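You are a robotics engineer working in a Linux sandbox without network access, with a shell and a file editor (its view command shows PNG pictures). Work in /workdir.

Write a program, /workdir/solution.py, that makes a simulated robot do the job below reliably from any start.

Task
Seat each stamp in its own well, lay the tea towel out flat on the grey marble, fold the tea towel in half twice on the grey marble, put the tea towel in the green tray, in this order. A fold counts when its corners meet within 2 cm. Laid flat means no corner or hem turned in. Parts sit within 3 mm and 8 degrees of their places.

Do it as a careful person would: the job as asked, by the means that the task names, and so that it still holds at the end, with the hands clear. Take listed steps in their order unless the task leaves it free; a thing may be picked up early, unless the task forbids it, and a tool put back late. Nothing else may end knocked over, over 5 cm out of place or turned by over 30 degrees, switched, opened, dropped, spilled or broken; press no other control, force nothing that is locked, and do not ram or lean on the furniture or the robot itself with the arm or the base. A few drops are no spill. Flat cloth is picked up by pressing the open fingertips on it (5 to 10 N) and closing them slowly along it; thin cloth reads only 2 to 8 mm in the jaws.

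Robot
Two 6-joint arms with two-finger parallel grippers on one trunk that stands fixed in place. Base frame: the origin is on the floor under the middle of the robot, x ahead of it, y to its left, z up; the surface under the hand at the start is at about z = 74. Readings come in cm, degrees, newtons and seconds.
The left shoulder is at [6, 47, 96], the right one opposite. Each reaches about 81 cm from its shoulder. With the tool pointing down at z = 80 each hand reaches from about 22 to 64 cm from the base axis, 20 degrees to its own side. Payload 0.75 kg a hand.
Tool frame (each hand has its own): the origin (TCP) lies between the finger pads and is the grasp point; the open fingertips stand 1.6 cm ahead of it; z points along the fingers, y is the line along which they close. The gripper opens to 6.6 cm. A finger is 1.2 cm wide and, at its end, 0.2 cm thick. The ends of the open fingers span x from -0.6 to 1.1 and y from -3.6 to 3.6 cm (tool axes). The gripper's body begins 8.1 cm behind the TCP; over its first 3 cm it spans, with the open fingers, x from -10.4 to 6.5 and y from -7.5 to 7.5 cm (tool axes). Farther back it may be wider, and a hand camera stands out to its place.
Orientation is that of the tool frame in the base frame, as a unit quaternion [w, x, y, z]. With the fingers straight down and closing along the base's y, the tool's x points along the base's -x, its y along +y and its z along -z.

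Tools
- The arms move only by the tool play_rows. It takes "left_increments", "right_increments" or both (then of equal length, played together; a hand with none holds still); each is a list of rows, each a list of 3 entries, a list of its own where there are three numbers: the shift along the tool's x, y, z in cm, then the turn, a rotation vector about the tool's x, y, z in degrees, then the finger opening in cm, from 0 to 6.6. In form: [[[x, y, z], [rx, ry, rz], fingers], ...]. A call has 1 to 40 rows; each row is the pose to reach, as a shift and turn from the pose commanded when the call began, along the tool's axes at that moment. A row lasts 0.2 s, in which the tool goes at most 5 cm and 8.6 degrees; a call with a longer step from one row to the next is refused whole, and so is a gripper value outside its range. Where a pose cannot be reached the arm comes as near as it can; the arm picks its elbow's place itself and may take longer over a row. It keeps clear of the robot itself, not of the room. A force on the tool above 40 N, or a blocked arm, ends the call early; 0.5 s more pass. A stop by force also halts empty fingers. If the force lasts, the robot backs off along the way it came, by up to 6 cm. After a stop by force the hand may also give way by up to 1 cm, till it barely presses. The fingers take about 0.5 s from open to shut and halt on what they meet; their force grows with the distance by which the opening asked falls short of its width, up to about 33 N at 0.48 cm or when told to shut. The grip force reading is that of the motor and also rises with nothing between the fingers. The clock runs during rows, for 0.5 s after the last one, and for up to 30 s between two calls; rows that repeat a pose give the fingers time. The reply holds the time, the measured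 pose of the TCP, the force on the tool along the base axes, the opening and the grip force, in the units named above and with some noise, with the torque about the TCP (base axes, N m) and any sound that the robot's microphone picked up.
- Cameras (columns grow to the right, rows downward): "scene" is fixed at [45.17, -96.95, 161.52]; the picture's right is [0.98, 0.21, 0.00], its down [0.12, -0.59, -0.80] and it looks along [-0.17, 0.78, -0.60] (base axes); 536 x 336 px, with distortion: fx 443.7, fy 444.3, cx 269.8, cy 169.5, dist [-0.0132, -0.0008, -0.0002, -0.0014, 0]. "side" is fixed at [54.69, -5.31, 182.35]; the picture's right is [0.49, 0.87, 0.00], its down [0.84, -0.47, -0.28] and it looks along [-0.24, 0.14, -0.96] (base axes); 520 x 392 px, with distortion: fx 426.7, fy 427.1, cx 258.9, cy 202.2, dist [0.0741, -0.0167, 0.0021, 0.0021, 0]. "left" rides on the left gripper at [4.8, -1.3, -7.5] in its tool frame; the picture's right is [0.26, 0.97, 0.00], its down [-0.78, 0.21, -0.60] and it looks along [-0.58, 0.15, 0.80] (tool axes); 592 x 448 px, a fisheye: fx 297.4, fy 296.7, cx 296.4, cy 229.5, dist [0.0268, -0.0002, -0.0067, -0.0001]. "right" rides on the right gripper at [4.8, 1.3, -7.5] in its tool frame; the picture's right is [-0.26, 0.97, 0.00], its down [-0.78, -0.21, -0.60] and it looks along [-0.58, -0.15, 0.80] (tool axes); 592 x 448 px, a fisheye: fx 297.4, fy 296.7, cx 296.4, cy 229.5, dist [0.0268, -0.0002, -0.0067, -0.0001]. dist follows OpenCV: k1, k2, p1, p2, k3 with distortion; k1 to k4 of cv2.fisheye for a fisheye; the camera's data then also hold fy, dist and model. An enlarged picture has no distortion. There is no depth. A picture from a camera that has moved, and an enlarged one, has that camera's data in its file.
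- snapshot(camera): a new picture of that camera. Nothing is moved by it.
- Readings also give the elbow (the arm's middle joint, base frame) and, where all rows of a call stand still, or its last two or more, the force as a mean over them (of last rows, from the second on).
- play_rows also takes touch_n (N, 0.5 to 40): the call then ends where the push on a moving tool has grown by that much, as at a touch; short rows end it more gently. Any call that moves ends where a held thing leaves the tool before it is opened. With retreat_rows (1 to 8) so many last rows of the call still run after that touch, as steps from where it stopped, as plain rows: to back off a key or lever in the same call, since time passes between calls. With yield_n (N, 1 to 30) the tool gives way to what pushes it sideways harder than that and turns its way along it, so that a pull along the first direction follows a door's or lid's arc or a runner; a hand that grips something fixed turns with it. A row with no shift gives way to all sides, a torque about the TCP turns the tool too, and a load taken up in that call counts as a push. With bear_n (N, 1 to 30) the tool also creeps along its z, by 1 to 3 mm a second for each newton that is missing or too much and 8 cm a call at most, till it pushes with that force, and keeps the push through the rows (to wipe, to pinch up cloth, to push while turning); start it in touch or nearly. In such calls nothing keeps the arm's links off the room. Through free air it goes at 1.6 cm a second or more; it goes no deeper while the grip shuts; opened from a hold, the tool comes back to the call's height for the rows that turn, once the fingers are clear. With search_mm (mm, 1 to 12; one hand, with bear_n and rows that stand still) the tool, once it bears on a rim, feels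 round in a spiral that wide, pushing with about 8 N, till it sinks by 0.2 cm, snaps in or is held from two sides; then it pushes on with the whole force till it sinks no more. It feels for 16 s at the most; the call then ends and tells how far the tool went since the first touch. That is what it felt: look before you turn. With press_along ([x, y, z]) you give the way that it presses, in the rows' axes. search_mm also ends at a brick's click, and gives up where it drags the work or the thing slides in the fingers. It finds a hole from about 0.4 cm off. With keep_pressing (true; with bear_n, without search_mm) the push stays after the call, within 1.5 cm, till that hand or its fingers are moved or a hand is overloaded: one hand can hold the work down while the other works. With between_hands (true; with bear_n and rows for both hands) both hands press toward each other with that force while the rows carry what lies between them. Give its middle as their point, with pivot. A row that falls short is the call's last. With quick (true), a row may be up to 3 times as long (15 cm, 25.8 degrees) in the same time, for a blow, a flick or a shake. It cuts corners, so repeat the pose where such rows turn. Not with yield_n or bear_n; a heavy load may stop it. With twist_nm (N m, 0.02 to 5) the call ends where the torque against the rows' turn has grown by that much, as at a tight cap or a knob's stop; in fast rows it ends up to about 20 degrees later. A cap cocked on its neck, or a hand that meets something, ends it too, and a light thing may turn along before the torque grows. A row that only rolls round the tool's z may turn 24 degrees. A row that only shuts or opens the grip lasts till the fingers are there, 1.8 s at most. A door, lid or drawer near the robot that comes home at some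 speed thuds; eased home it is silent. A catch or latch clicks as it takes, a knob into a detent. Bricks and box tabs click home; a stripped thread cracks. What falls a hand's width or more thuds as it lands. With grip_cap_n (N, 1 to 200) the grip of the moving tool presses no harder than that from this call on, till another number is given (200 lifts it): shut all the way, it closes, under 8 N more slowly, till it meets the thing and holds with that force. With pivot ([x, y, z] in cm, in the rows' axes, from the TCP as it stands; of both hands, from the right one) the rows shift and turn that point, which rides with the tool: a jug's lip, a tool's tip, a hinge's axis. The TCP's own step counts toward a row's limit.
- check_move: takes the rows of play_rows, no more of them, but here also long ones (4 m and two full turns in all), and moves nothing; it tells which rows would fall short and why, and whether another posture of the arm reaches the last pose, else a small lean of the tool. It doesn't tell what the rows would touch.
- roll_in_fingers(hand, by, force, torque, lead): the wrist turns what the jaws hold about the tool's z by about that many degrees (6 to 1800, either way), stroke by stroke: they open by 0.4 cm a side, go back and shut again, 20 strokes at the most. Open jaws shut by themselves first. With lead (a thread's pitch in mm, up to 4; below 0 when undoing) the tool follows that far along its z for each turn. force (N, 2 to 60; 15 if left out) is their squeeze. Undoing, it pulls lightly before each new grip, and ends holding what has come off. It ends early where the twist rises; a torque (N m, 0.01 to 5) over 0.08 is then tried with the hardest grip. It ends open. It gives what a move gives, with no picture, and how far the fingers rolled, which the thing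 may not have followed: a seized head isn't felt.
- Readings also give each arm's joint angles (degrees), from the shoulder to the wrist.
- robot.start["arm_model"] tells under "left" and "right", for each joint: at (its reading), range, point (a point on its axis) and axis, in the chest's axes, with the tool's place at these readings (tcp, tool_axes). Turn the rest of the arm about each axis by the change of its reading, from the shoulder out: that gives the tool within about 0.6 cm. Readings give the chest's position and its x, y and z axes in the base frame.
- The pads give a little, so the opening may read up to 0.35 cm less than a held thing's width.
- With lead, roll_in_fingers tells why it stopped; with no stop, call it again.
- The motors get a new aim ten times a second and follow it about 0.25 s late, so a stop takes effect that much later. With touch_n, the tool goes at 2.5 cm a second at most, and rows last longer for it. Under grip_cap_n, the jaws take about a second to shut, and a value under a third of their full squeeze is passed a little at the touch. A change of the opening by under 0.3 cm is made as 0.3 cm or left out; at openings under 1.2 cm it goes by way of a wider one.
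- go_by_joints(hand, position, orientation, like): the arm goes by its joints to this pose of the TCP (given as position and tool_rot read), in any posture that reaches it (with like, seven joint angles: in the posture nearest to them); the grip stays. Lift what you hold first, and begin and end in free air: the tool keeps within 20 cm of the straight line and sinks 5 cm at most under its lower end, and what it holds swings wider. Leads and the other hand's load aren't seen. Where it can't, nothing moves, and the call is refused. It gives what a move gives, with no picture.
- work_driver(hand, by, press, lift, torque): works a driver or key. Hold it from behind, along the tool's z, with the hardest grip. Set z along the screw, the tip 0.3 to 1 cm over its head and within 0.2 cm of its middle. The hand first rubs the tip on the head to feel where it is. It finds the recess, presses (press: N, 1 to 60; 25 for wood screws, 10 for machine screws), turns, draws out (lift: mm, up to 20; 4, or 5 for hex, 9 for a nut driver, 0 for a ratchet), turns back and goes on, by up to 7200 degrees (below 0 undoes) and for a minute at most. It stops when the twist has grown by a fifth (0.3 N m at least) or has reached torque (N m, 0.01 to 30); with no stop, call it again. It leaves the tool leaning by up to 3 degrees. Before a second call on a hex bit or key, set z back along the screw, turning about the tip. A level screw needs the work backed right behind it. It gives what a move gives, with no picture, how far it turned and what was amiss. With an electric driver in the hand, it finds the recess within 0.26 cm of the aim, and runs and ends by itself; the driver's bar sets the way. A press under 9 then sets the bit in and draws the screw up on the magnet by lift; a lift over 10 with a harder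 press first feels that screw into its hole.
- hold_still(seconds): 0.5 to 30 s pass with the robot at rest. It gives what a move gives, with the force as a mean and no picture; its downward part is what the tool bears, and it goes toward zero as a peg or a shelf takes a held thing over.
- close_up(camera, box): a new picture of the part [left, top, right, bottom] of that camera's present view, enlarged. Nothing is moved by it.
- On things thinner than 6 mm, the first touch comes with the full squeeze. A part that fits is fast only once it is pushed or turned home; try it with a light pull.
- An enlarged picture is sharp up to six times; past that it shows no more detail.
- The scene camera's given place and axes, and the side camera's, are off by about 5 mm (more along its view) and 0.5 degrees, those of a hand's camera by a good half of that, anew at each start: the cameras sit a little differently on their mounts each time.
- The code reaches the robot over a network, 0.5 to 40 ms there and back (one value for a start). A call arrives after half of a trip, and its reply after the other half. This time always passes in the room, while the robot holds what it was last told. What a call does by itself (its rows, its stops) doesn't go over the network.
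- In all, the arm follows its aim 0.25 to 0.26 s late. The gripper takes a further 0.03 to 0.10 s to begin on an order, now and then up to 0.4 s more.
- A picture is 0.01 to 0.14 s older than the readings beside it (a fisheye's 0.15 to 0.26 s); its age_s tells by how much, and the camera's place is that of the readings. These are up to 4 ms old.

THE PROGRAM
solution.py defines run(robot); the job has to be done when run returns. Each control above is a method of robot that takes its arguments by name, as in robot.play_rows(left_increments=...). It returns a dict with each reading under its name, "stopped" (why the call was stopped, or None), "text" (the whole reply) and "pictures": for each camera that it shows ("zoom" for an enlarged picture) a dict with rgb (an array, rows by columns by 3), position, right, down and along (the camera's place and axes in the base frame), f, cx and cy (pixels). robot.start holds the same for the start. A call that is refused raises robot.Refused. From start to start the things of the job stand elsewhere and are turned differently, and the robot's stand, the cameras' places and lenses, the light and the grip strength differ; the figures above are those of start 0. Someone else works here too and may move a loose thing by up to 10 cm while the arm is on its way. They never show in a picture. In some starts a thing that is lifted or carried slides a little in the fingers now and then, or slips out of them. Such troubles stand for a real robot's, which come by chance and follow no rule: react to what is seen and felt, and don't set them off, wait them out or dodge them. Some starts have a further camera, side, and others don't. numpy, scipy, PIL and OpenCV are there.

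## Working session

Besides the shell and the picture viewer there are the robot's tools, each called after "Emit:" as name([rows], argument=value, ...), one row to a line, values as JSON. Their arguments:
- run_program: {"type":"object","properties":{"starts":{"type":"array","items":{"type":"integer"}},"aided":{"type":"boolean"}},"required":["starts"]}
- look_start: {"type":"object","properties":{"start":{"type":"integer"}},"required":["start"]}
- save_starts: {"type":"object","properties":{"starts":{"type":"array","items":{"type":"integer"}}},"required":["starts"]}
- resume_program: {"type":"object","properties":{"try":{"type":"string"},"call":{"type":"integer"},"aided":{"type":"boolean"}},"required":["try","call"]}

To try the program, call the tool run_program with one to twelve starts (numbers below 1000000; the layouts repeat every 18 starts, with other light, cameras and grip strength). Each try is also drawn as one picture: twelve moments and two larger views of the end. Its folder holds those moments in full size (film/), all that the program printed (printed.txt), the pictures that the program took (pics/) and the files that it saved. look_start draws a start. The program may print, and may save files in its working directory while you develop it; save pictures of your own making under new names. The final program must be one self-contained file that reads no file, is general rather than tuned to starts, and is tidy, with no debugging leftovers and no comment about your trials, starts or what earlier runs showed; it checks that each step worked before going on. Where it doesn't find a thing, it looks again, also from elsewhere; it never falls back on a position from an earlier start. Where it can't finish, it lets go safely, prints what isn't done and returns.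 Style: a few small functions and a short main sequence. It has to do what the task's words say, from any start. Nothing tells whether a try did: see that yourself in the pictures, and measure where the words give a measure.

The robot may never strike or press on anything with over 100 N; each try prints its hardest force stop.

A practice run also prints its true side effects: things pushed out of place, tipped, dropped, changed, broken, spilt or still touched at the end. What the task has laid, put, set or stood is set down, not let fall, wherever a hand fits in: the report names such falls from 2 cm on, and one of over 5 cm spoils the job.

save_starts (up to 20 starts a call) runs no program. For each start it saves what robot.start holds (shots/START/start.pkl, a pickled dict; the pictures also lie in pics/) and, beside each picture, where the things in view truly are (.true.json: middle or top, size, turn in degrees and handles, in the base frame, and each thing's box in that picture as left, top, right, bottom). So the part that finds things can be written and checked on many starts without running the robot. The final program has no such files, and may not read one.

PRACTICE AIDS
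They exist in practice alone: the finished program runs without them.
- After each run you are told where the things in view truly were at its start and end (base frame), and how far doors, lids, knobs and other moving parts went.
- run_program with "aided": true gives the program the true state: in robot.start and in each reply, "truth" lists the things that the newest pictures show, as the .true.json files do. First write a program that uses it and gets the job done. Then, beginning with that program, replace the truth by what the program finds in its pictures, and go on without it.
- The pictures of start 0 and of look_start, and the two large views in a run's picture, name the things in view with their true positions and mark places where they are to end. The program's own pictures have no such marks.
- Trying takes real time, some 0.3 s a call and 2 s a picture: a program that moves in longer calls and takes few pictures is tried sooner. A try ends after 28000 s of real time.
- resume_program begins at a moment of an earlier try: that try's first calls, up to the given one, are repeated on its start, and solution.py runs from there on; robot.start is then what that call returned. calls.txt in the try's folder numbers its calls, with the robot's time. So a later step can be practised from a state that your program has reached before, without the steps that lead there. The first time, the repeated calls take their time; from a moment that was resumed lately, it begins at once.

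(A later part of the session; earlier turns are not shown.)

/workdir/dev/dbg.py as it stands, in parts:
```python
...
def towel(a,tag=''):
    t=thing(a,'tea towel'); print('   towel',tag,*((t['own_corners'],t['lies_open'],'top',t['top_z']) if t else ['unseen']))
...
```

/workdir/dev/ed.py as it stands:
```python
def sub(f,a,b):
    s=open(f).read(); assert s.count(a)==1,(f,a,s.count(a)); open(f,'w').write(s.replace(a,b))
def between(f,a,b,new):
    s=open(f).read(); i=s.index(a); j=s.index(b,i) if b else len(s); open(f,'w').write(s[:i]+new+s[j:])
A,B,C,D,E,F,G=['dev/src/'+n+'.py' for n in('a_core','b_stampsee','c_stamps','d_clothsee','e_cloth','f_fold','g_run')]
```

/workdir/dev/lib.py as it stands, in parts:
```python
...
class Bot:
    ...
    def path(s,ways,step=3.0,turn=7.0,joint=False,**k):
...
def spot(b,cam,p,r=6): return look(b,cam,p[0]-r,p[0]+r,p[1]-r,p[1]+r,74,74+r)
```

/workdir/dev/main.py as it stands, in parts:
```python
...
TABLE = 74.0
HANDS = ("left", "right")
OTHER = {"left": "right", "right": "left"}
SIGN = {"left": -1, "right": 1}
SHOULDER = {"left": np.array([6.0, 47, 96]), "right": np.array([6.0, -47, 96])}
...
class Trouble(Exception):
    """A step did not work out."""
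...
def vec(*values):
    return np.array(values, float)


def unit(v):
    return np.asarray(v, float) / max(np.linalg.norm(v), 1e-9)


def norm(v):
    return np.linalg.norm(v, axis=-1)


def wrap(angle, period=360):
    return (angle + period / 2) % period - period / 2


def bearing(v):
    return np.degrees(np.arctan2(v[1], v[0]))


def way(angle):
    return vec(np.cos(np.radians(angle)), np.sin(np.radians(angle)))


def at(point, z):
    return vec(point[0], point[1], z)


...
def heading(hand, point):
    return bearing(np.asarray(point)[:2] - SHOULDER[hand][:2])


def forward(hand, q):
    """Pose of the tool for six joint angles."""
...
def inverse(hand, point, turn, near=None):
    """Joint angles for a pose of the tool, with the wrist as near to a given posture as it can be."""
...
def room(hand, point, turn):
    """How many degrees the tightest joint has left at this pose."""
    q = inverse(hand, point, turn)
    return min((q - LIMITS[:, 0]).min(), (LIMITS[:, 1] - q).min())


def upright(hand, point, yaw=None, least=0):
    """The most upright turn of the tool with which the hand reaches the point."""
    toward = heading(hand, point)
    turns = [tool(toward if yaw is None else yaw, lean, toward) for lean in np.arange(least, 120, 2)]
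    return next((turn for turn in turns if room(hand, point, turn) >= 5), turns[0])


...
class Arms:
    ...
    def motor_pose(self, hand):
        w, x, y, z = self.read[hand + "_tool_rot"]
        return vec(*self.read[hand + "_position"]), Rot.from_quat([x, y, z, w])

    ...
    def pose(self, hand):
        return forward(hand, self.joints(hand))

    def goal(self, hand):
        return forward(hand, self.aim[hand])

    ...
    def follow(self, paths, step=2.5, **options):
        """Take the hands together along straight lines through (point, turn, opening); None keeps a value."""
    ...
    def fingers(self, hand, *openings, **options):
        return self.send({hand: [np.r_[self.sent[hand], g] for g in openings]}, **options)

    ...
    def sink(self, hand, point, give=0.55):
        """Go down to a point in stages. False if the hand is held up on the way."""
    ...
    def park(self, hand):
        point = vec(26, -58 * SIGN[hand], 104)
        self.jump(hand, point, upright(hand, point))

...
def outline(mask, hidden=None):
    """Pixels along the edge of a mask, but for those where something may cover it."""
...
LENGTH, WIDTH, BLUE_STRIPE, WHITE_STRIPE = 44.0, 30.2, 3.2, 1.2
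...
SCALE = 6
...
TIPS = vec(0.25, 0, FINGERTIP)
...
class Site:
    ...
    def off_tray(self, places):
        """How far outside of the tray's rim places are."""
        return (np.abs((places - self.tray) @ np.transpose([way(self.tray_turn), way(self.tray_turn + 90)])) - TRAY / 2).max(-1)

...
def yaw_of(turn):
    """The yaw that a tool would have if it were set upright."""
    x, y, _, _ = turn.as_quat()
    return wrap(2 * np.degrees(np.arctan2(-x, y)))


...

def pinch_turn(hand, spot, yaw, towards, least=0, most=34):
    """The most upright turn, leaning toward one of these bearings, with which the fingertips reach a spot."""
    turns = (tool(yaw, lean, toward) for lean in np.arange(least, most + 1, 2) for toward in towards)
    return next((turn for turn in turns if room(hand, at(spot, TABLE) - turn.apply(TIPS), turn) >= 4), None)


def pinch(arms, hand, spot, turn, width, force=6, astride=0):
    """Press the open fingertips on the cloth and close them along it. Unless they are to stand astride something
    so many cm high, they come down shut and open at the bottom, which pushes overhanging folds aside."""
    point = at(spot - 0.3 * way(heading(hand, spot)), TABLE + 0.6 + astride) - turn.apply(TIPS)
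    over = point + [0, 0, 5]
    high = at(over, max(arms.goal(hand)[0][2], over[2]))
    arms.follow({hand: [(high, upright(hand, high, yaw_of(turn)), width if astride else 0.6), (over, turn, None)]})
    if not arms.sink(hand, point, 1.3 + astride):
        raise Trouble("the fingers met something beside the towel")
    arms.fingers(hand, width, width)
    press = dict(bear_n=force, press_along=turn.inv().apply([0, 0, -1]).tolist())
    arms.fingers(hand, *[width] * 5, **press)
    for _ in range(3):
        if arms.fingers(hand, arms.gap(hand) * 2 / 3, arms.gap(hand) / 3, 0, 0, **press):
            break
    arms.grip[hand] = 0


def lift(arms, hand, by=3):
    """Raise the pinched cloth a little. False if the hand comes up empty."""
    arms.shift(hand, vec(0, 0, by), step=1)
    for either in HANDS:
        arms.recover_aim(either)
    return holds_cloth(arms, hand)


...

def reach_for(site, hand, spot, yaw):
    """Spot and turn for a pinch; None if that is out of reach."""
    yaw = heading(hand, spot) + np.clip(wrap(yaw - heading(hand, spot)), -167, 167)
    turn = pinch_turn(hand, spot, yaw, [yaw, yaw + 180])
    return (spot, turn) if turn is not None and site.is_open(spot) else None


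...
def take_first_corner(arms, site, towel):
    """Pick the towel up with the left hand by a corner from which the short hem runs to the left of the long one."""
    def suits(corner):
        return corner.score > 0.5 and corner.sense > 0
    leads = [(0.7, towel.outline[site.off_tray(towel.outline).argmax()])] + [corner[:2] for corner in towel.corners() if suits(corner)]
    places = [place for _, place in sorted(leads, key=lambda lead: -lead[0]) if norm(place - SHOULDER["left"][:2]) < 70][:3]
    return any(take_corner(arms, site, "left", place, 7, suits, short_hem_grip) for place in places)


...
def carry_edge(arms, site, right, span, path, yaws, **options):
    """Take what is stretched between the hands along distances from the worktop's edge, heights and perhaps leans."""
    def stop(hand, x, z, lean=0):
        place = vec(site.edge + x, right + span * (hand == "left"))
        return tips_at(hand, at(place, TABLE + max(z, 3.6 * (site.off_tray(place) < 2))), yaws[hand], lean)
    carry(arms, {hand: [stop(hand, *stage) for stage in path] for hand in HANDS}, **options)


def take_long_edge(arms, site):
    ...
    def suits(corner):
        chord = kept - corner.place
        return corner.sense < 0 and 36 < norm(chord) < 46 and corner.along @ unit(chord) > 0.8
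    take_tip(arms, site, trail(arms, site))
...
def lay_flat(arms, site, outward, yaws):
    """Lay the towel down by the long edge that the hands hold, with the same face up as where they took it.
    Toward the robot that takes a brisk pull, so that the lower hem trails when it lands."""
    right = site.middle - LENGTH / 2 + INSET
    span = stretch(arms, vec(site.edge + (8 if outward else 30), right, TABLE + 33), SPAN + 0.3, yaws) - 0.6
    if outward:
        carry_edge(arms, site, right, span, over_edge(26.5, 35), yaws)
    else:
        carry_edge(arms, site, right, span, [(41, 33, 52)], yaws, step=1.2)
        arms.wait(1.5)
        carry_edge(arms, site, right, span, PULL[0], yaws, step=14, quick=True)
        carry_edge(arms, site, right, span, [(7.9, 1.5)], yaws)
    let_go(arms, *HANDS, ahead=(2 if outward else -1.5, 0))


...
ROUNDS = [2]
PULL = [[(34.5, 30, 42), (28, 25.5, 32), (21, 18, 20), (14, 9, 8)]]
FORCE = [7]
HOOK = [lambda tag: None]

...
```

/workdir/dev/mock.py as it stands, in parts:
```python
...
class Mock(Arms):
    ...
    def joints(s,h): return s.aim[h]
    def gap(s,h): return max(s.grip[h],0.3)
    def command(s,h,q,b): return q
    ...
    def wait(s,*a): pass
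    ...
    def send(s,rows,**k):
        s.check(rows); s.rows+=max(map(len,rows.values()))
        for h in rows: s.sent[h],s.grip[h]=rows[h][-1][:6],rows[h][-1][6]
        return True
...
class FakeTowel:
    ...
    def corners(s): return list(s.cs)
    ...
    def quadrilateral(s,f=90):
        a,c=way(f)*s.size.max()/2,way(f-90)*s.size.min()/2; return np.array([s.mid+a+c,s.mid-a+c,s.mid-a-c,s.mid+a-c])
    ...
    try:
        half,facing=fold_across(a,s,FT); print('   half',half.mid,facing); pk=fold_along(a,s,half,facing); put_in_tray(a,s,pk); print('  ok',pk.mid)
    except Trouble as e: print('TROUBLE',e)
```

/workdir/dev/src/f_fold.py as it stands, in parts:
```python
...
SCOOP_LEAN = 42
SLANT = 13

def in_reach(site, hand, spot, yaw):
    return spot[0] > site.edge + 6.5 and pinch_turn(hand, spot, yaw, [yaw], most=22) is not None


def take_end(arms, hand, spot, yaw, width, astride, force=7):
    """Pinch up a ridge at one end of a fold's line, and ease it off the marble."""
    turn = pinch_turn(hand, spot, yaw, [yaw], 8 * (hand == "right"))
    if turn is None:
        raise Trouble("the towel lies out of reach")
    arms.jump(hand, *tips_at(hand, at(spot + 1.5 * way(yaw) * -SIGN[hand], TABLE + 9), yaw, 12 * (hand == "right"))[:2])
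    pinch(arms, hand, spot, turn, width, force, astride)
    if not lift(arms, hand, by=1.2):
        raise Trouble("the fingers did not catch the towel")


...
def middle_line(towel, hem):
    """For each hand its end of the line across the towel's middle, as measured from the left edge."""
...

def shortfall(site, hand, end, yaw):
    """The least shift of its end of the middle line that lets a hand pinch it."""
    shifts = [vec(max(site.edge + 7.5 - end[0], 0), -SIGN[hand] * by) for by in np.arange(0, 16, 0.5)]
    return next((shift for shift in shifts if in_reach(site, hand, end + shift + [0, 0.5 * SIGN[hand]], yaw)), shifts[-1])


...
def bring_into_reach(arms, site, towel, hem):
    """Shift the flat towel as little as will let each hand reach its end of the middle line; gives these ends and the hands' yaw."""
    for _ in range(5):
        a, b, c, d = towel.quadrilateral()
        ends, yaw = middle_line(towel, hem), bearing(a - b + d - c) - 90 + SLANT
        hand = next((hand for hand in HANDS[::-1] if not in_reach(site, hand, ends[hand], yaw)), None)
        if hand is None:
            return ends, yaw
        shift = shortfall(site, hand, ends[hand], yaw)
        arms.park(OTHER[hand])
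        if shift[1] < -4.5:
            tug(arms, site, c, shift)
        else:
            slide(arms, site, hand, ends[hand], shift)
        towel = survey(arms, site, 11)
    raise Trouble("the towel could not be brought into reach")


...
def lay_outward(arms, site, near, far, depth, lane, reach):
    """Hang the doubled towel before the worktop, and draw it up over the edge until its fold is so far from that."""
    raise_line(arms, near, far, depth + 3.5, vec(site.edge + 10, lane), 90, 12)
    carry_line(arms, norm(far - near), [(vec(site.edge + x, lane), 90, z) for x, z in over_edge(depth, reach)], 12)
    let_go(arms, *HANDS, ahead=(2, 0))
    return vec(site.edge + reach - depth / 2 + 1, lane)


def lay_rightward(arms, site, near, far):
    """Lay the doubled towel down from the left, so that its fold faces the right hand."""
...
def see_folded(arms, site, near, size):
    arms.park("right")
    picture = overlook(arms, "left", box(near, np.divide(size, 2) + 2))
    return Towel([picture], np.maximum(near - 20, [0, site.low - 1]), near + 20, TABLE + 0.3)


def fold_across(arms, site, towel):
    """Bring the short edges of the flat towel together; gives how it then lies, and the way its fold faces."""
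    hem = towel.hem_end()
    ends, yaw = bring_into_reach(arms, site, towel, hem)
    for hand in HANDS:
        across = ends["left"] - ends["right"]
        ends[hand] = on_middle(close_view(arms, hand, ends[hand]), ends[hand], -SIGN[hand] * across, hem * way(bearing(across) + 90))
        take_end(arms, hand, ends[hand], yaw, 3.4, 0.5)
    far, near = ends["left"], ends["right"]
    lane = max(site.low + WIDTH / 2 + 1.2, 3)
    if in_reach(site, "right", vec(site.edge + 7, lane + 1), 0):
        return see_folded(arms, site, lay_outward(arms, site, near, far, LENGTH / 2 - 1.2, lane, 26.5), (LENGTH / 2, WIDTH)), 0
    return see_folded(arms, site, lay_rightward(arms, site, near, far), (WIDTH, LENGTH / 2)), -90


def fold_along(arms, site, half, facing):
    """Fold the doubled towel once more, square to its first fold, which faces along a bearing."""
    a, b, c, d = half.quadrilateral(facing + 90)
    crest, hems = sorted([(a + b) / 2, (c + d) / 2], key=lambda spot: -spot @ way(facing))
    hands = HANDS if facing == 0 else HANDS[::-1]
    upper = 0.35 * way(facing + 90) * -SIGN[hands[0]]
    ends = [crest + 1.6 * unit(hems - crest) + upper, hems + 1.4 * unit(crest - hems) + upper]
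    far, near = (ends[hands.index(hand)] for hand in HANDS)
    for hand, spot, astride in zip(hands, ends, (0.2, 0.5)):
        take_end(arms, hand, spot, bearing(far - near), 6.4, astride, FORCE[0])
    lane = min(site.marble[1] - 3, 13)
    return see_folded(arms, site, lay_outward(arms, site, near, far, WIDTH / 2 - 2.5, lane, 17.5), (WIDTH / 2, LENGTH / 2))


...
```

View /tmp/a.png

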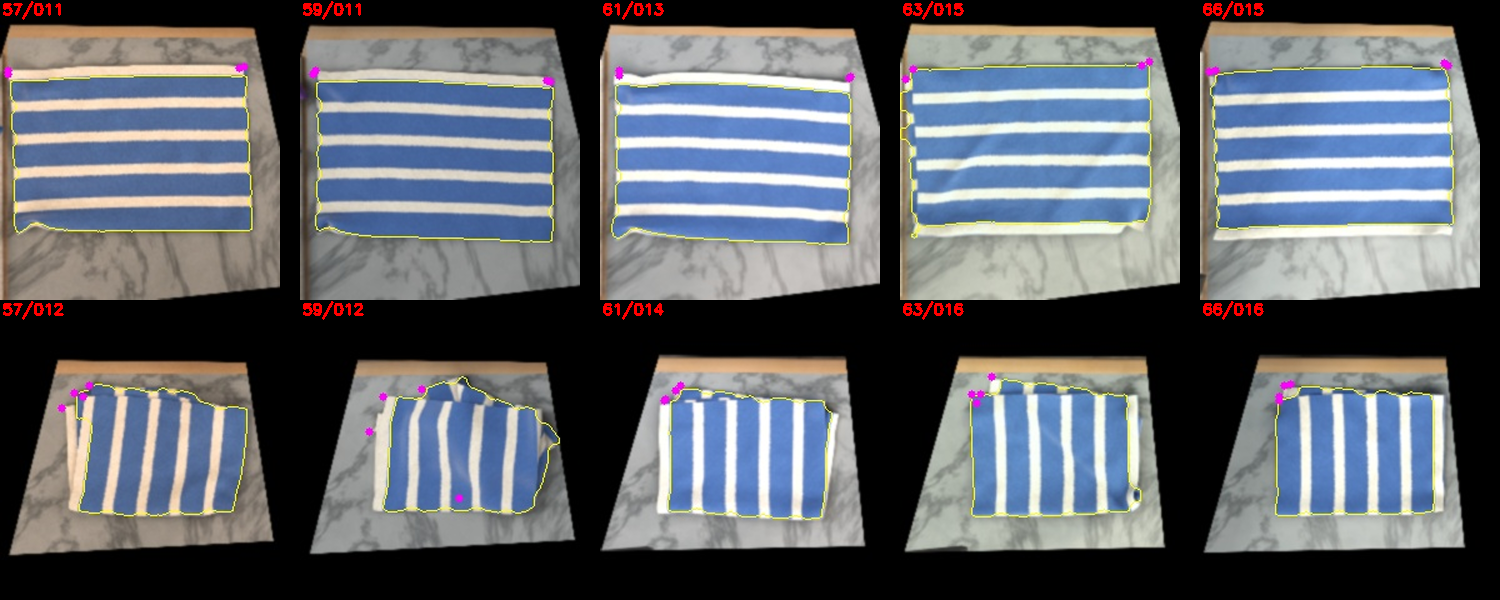

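```bash
cd /workdir
cat > /tmp/e3.py <<'E'
import sys; sys.path.insert(0,'dev')
from ed import *
between(E,'def pinch(arms','def lift','''def press_level(arms, hand, width, press, wait):
    """Bear down with the open fingers, and roll the hand until their tips stand equally low."""
    arms.fingers(hand, *[width] * wait, **press)
    for _ in range(3):
        point, turn = arms.motor_pose(hand)
        tilt = arms.pose(hand)[1].apply([0, 1, 0])[2] - np.radians(ROLL[0]) * SIGN[hand]
        if abs(tilt) < 0.003:
            break
        q = inverse(hand, point, turn * Rot.from_rotvec([tilt, 0, 0]), arms.sent[hand])
        arms.send({hand: [np.r_[q, width]] * 2}, **press)


def pinch(arms, hand, spot, turn, width, force=6, astride=0):
    """Press the open fingertips on the cloth and close them along it. Unless they are to stand astride something
    so many cm high, they come down shut and open at the bottom, which pushes overhanging folds aside."""
    point = at(spot - 0.3 * way(heading(hand, spot)), TABLE + 0.6 + astride) - turn.apply(TIPS)
    over = point + [0, 0, 5]
    high = at(over, max(arms.goal(hand)[0][2], over[2]))
    coming = turn if room(hand, high, turn) >= 3 else upright(hand, high, yaw_of(turn))
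    arms.follow({hand: [(high, coming, width if astride else 0.6), (over, turn, None)]})
    if not arms.sink(hand, point, 1.3 + astride):
        raise Trouble("the fingers met something beside the towel")
    arms.fingers(hand, width, width)
    press = dict(bear_n=force, press_along=turn.inv().apply([0, 0, -1]).tolist())
    press_level(arms, hand, width, press, 5 + round(4 * astride))
    for _ in range(3):
        if arms.fingers(hand, arms.gap(hand) * 2 / 3, arms.gap(hand) / 3, 0, 0, **press):
            break
    arms.grip[hand] = 0


''')
sub(E,"FORCE = [7]","FORCE = [7]\nROLL = [0]")
sub(E,'''def reach_for(site, hand, spot, yaw):
    """Spot and turn for a pinch; None if that is out of reach."""
    yaw = heading(hand, spot) + np.clip(wrap(yaw - heading(hand, spot)), -167, 167)
    turn = pinch_turn(hand, spot, yaw, [yaw, yaw + 180])''','''def reach_for(site, hand, spot, yaw):
    """Spot and turn for a pinch; None if that is out of reach."""
    yaw = heading(hand, spot) + np.clip(wrap(yaw - heading(hand, spot)), -167, 167)
    turn = pinch_turn(hand, spot, yaw, [yaw, yaw + 180])''')
sub(E,"least=0, most=34):","least=0, most=40):")
between(E,'    leads = [(0.7','    return any(take_corner','''    heaped = len(towel.places) < 0.35 * LENGTH * WIDTH * SCALE ** 2
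    leads = [(1.1 if heaped else 0.6, towel.outline[site.off_tray(towel.outline).argmax()])]
    leads += [corner[:2] for corner in towel.corners() if suits(corner)]
    places = [place for _, place in sorted(leads, key=lambda lead: -lead[0]) if norm(place - SHOULDER["left"][:2]) < 70][:3]
''')
sub(E,"return corner.sense < 0 and 36 <","return corner.score > 0.55 and corner.sense < 0 and 36 <")
sub(E,'''        carry_edge(arms, site, right, span, [(41, 33, 52)], yaws, step=1.2)
        arms.wait(1.5)
        carry_edge(arms, site, right, span, PULL[0], yaws, step=14, quick=True)''','''        carry_edge(arms, site, right + 1.1, span, [(41, 33, 52)], yaws, step=1.2)
        arms.wait(1.5)
        carry_edge(arms, site, right + 1.1, span, [(34.5, 30, 42), (28, 25.5, 32), (21, 18, 20), (14.5, 9.5, 8)], yaws, step=14, quick=True)''')
sub(E,"PULL = [[(34.5, 30, 42), (28, 25.5, 32), (21, 18, 20), (14, 9, 8)]]\n","")

# folds
between(F,'SLANT = 13','def take_end','''

def slant_for(site, hand, spot, square):
    """The yaw, a little to the left of square to the hems, with which a hand can pinch an end of the middle line; None if it cannot."""
    yaws = (square + slant for slant in (13, 9, 5, 1) if spot[0] > site.edge + 6.5)
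    return next((yaw for yaw in yaws if pinch_turn(hand, spot, yaw, [yaw], most=20 if hand == "right" else 34) is not None), None)


''')
sub(F,'''def shortfall(site, hand, end, yaw):''','''def shortfall(site, hand, end, square):''')
sub(F,'''if in_reach(site, hand, end + shift + [0, 0.5 * SIGN[hand]], yaw)), shifts[-1])''','''if slant_for(site, hand, end + shift + [0, 0.3 * SIGN[hand]], square) is not None), shifts[-1])''')
between(F,'''    """Shift the flat towel as little''','        arms.park(OTHER','''    """Shift the flat towel as little as will let each hand reach its end of the middle line; gives these ends and the hands' yaws."""
    for _ in range(5):
        a, b, c, d = towel.quadrilateral()
        ends, square = middle_line(towel, hem), bearing(a - b + d - c) - 90
        yaws = {hand: slant_for(site, hand, ends[hand], square) for hand in HANDS}
        hand = next((hand for hand in HANDS[::-1] if yaws[hand] is None), None)
        if hand is None:
            return ends, yaws
        shift = shortfall(site, hand, ends[hand], square)
''')
sub(F,"ends, yaw = bring_into_reach","ends, yaws = bring_into_reach")
sub(F,"ends[hand], yaw, 3.4, 0.5)","ends[hand], yaws[hand], 3.4, 0.5)")
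between(F,'''    if in_reach(site, "right", vec(site.edge + 7''','    for hand, spot, astride in','''    if slant_for(site, "right", vec(site.edge + 7, lane + 3), -13) is not None:
        middle, facing = lay_outward(arms, site, near, far, LENGTH / 2 - 1.2, lane, 26.5), 0
    else:
        middle, facing = lay_rightward(arms, site, near, far), -90
    return see_folded(arms, site, middle, (LENGTH / 2, WIDTH)[::1 if facing == 0 else -1]), facing, hem


def second_line(half, facing, hem):
    """The ends of the line across the doubled towel: at its fold, which faces along a bearing, and at its hems."""
    a, b, c, d = half.quadrilateral(facing + 90)
    crest, hems = sorted([(a + b) / 2, (c + d) / 2], key=lambda spot: -spot @ way(facing))
    ahead = unit(crest - hems)
    middle = hems + (LENGTH / 4 - WHITE_STRIPE * (hem > 0) - 0.1) * ahead + BIAS[0] * (way(facing + 90) if facing == 0 else -way(facing + 90))
    return middle + 9.2 * ahead, middle - 9.2 * ahead


def fold_along(arms, site, half, facing, hem):
    """Fold the doubled towel once more, square to its first fold."""
    hands, ends = HANDS if facing == 0 else HANDS[::-1], second_line(half, facing, hem)
    far, near = (ends[hands.index(hand)] for hand in HANDS)
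''')
sub(E,"ROLL = [0]","ROLL = [0]\nBIAS = [0.1]")
sub('dev/mock.py',"half,facing=fold_across(a,s,FT); print('   half',half.mid,facing); pk=fold_along(a,s,half,facing)","half,facing,hem=fold_across(a,s,FT); print('   half',half.mid,facing); pk=fold_along(a,s,half,facing,hem)")
sub('dev/mock.py',"    def gap(s,h)","    def motor_pose(s,h): return forward(h,s.sent[h])\n    def gap(s,h)")
E
python3 /tmp/e3.py; python3 dev/build.py; python3 dev/mock.py; sed -n '/^def fold_across/,/^def scooping/p' dev/src/f_fold.py
```

```text
yc 15
  left over 0
  edge 1
  edge 0
  shake
  tray
  folds
   slide right [ 0. -3.]
   half [37.1  6.3] 0
   NEAR ['send', 'carry_line'] 18.4
   NEAR ['send', 'carry_line'] 17.7
  ok [32.2 12. ]
yc 25
   KEEPOUT ['send', 'let_go'] left 0.4 [26.6 42.6 78.3]
   KEEPOUT ['send', 'let_go'] left 0.4 [26.6 42.6 78.3]
  left over 0
  edge 1
   KEEPOUT ['send', 'let_go'] left 0.6 [26.4 42.3 78.3]
   KEEPOUT ['send', 'let_go'] left 0.6 [26.4 42.3 78.3]
  edge 0
   NOGRIP right [56. 44.] False [31. 13.]
  shake
  folds
   tug [26.3  1.9] [  0. -13.]
   half [41.5 12.5] -90
  ok [32.2 13. ]
yc 5
  left over 0
  edge 1
  edge 0
  shake
  folds
   half [37.1  3. ] 0
   NEAR ['send', 'carry_line'] 17.4
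   NEAR ['send', 'carry_line'] 17.1
  ok [32.2  2. ]
def fold_across(arms, site, towel):
    """Bring the short edges of the flat towel together; gives how it then lies, and the way its fold faces."""
    hem = towel.hem_end()
    ends, yaws = bring_into_reach(arms, site, towel, hem)
    for hand in HANDS:
        across = ends["left"] - ends["right"]
        ends[hand] = on_middle(close_view(arms, hand, ends[hand]), ends[hand], -SIGN[hand] * across, hem * way(bearing(across) + 90))
        take_end(arms, hand, ends[hand], yaws[hand], 3.4, 0.5)
    far, near = ends["left"], ends["right"]
    lane = max(site.low + WIDTH / 2 + 1.2, 3)
    if slant_for(site, "right", vec(site.edge + 7, lane + 3), -13) is not None:
        middle, facing = lay_outward(arms, site, near, far, LENGTH / 2 - 1.2, lane, 26.5), 0
    else:
        middle, facing = lay_rightward(arms, site, near, far), -90
    return see_folded(arms, site, middle, (LENGTH / 2, WIDTH)[::1 if facing == 0 else -1]), facing, hem


def second_line(half, facing, hem):
    """The ends of the line across the doubled towel: at its fold, which faces along a bearing, and at its hems."""
    a, b, c, d = half.quadrilateral(facing + 90)
    crest, hems = sorted([(a + b) / 2, (c + d) / 2], key=lambda spot: -spot @ way(facing))
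    ahead = unit(crest - hems)
    middle = hems + (LENGTH / 4 - WHITE_STRIPE * (hem > 0) - 0.1) * ahead + BIAS[0] * (way(facing + 90) if facing == 0 else -way(facing + 90))
    return middle + 9.2 * ahead, middle - 9.2 * ahead


def fold_along(arms, site, half, facing, hem):
    """Fold the doubled towel once more, square to its first fold."""
    hands, ends = HANDS if facing == 0 else HANDS[::-1], second_line(half, facing, hem)
    far, near = (ends[hands.index(hand)] for hand in HANDS)
    for hand, spot, astride in zip(hands, ends, (0.2, 0.5)):
        take_end(arms, hand, spot, bearing(far - near), 6.4, astride, FORCE[0])
    lane = min(site.marble[1] - 3, 13)
    return see_folded(arms, site, lay_outward(arms, site, near, far, WIDTH / 2 - 2.5, lane, 17.5), (WIDTH / 2, LENGTH / 2))


def scooping(line, lean=SCOOP_LEAN):
```

```bash
cd /workdir; ls; ls dev dev/src; wc -l dev/src/*.py; cat solution.py
```

```text
dev
locks
mont.py
pics
runs
shots
solution.py
start0
dev:
__pycache__
brief.py
build.py
cal1.py
cal2.py
cal3.py
cal4.py
chain.py
chain2.py
chain3.py
col1.py
col2.py
colours.py
dbg.py
ed.py
ev1.py
fr1.py
geo1.py
geo2.py
gt.pkl
h1.py
h2.py
h3.py
h4.py
lab.py
layouts.py
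lib.py
main.py
mock.py
mont.py
src
src_051
src_053
src_064
src_067
src_069
src_070
src_071
src_072
src_073
t1.py
t2.py
t3.py
t4.py
zoom.py

dev/src:
a_core.py
b_stampsee.py
c_stamps.py
d_clothsee.py
e_cloth.py
f_fold.py
  427 dev/src/a_core.py
  154 dev/src/b_stampsee.py
  214 dev/src/c_stamps.py
  147 dev/src/d_clothsee.py
  418 dev/src/e_cloth.py
  195 dev/src/f_fold.py
 1555 total
import sys; sys.path.insert(0,'/workdir/dev')
from dbg import *
def run(robot):
    a,cp=begin(robot); watch_cloth(); v=variant('r076')
    main.HOOK[0]=lambda tag:(show(a,tag,'left'),st(a,tag))
    main.ROUNDS[0]=2
    if v%2: main.PULL[0]=[(31.5,29,38),(22,20,24),(14,9,10)]
    if v//2%2: main.FORCE[0]=10
    print('PULL',main.PULL,'FORCE',main.FORCE)
    g=main.middle_line
    main.middle_line=lambda *k:(lambda r:(print('     middle line',r),r)[1])(g(*k))
    try:
        main.calibrate(a); site=main.Site(a); print('site',site.marble,site.tray,site.middle); t0=0
        if site.off_tray(main.survey(a,site).places).min()<-0.5 and abs(site.marble[1]-15)<3:
            a.park('left'); t=a.read['time']; print('unseated',main.seat_stamps(a)); t0=a.read['time']-t; checkpoint(a,'stamps',site=site); main.ROUNDS[0]=2
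        towel=main.spread(a,site); checkpoint(a,'flat',site=site,seen=towel)
        if a.read['time']>330: return
        half,facing=main.fold_across(a,site,towel); checkpoint(a,'half',site=site,seen=half,facing=facing)
        packet=main.fold_along(a,site,half,facing); checkpoint(a,'packet',site=site,seen=packet)
        main.put_in_tray(a,site,packet); st(a,'end'); tray(a)
    except (Trouble,robot.Refused) as e:
        print('FAILED',repr(e))
    except Exception:
        import traceback; print(traceback.format_exc())
```

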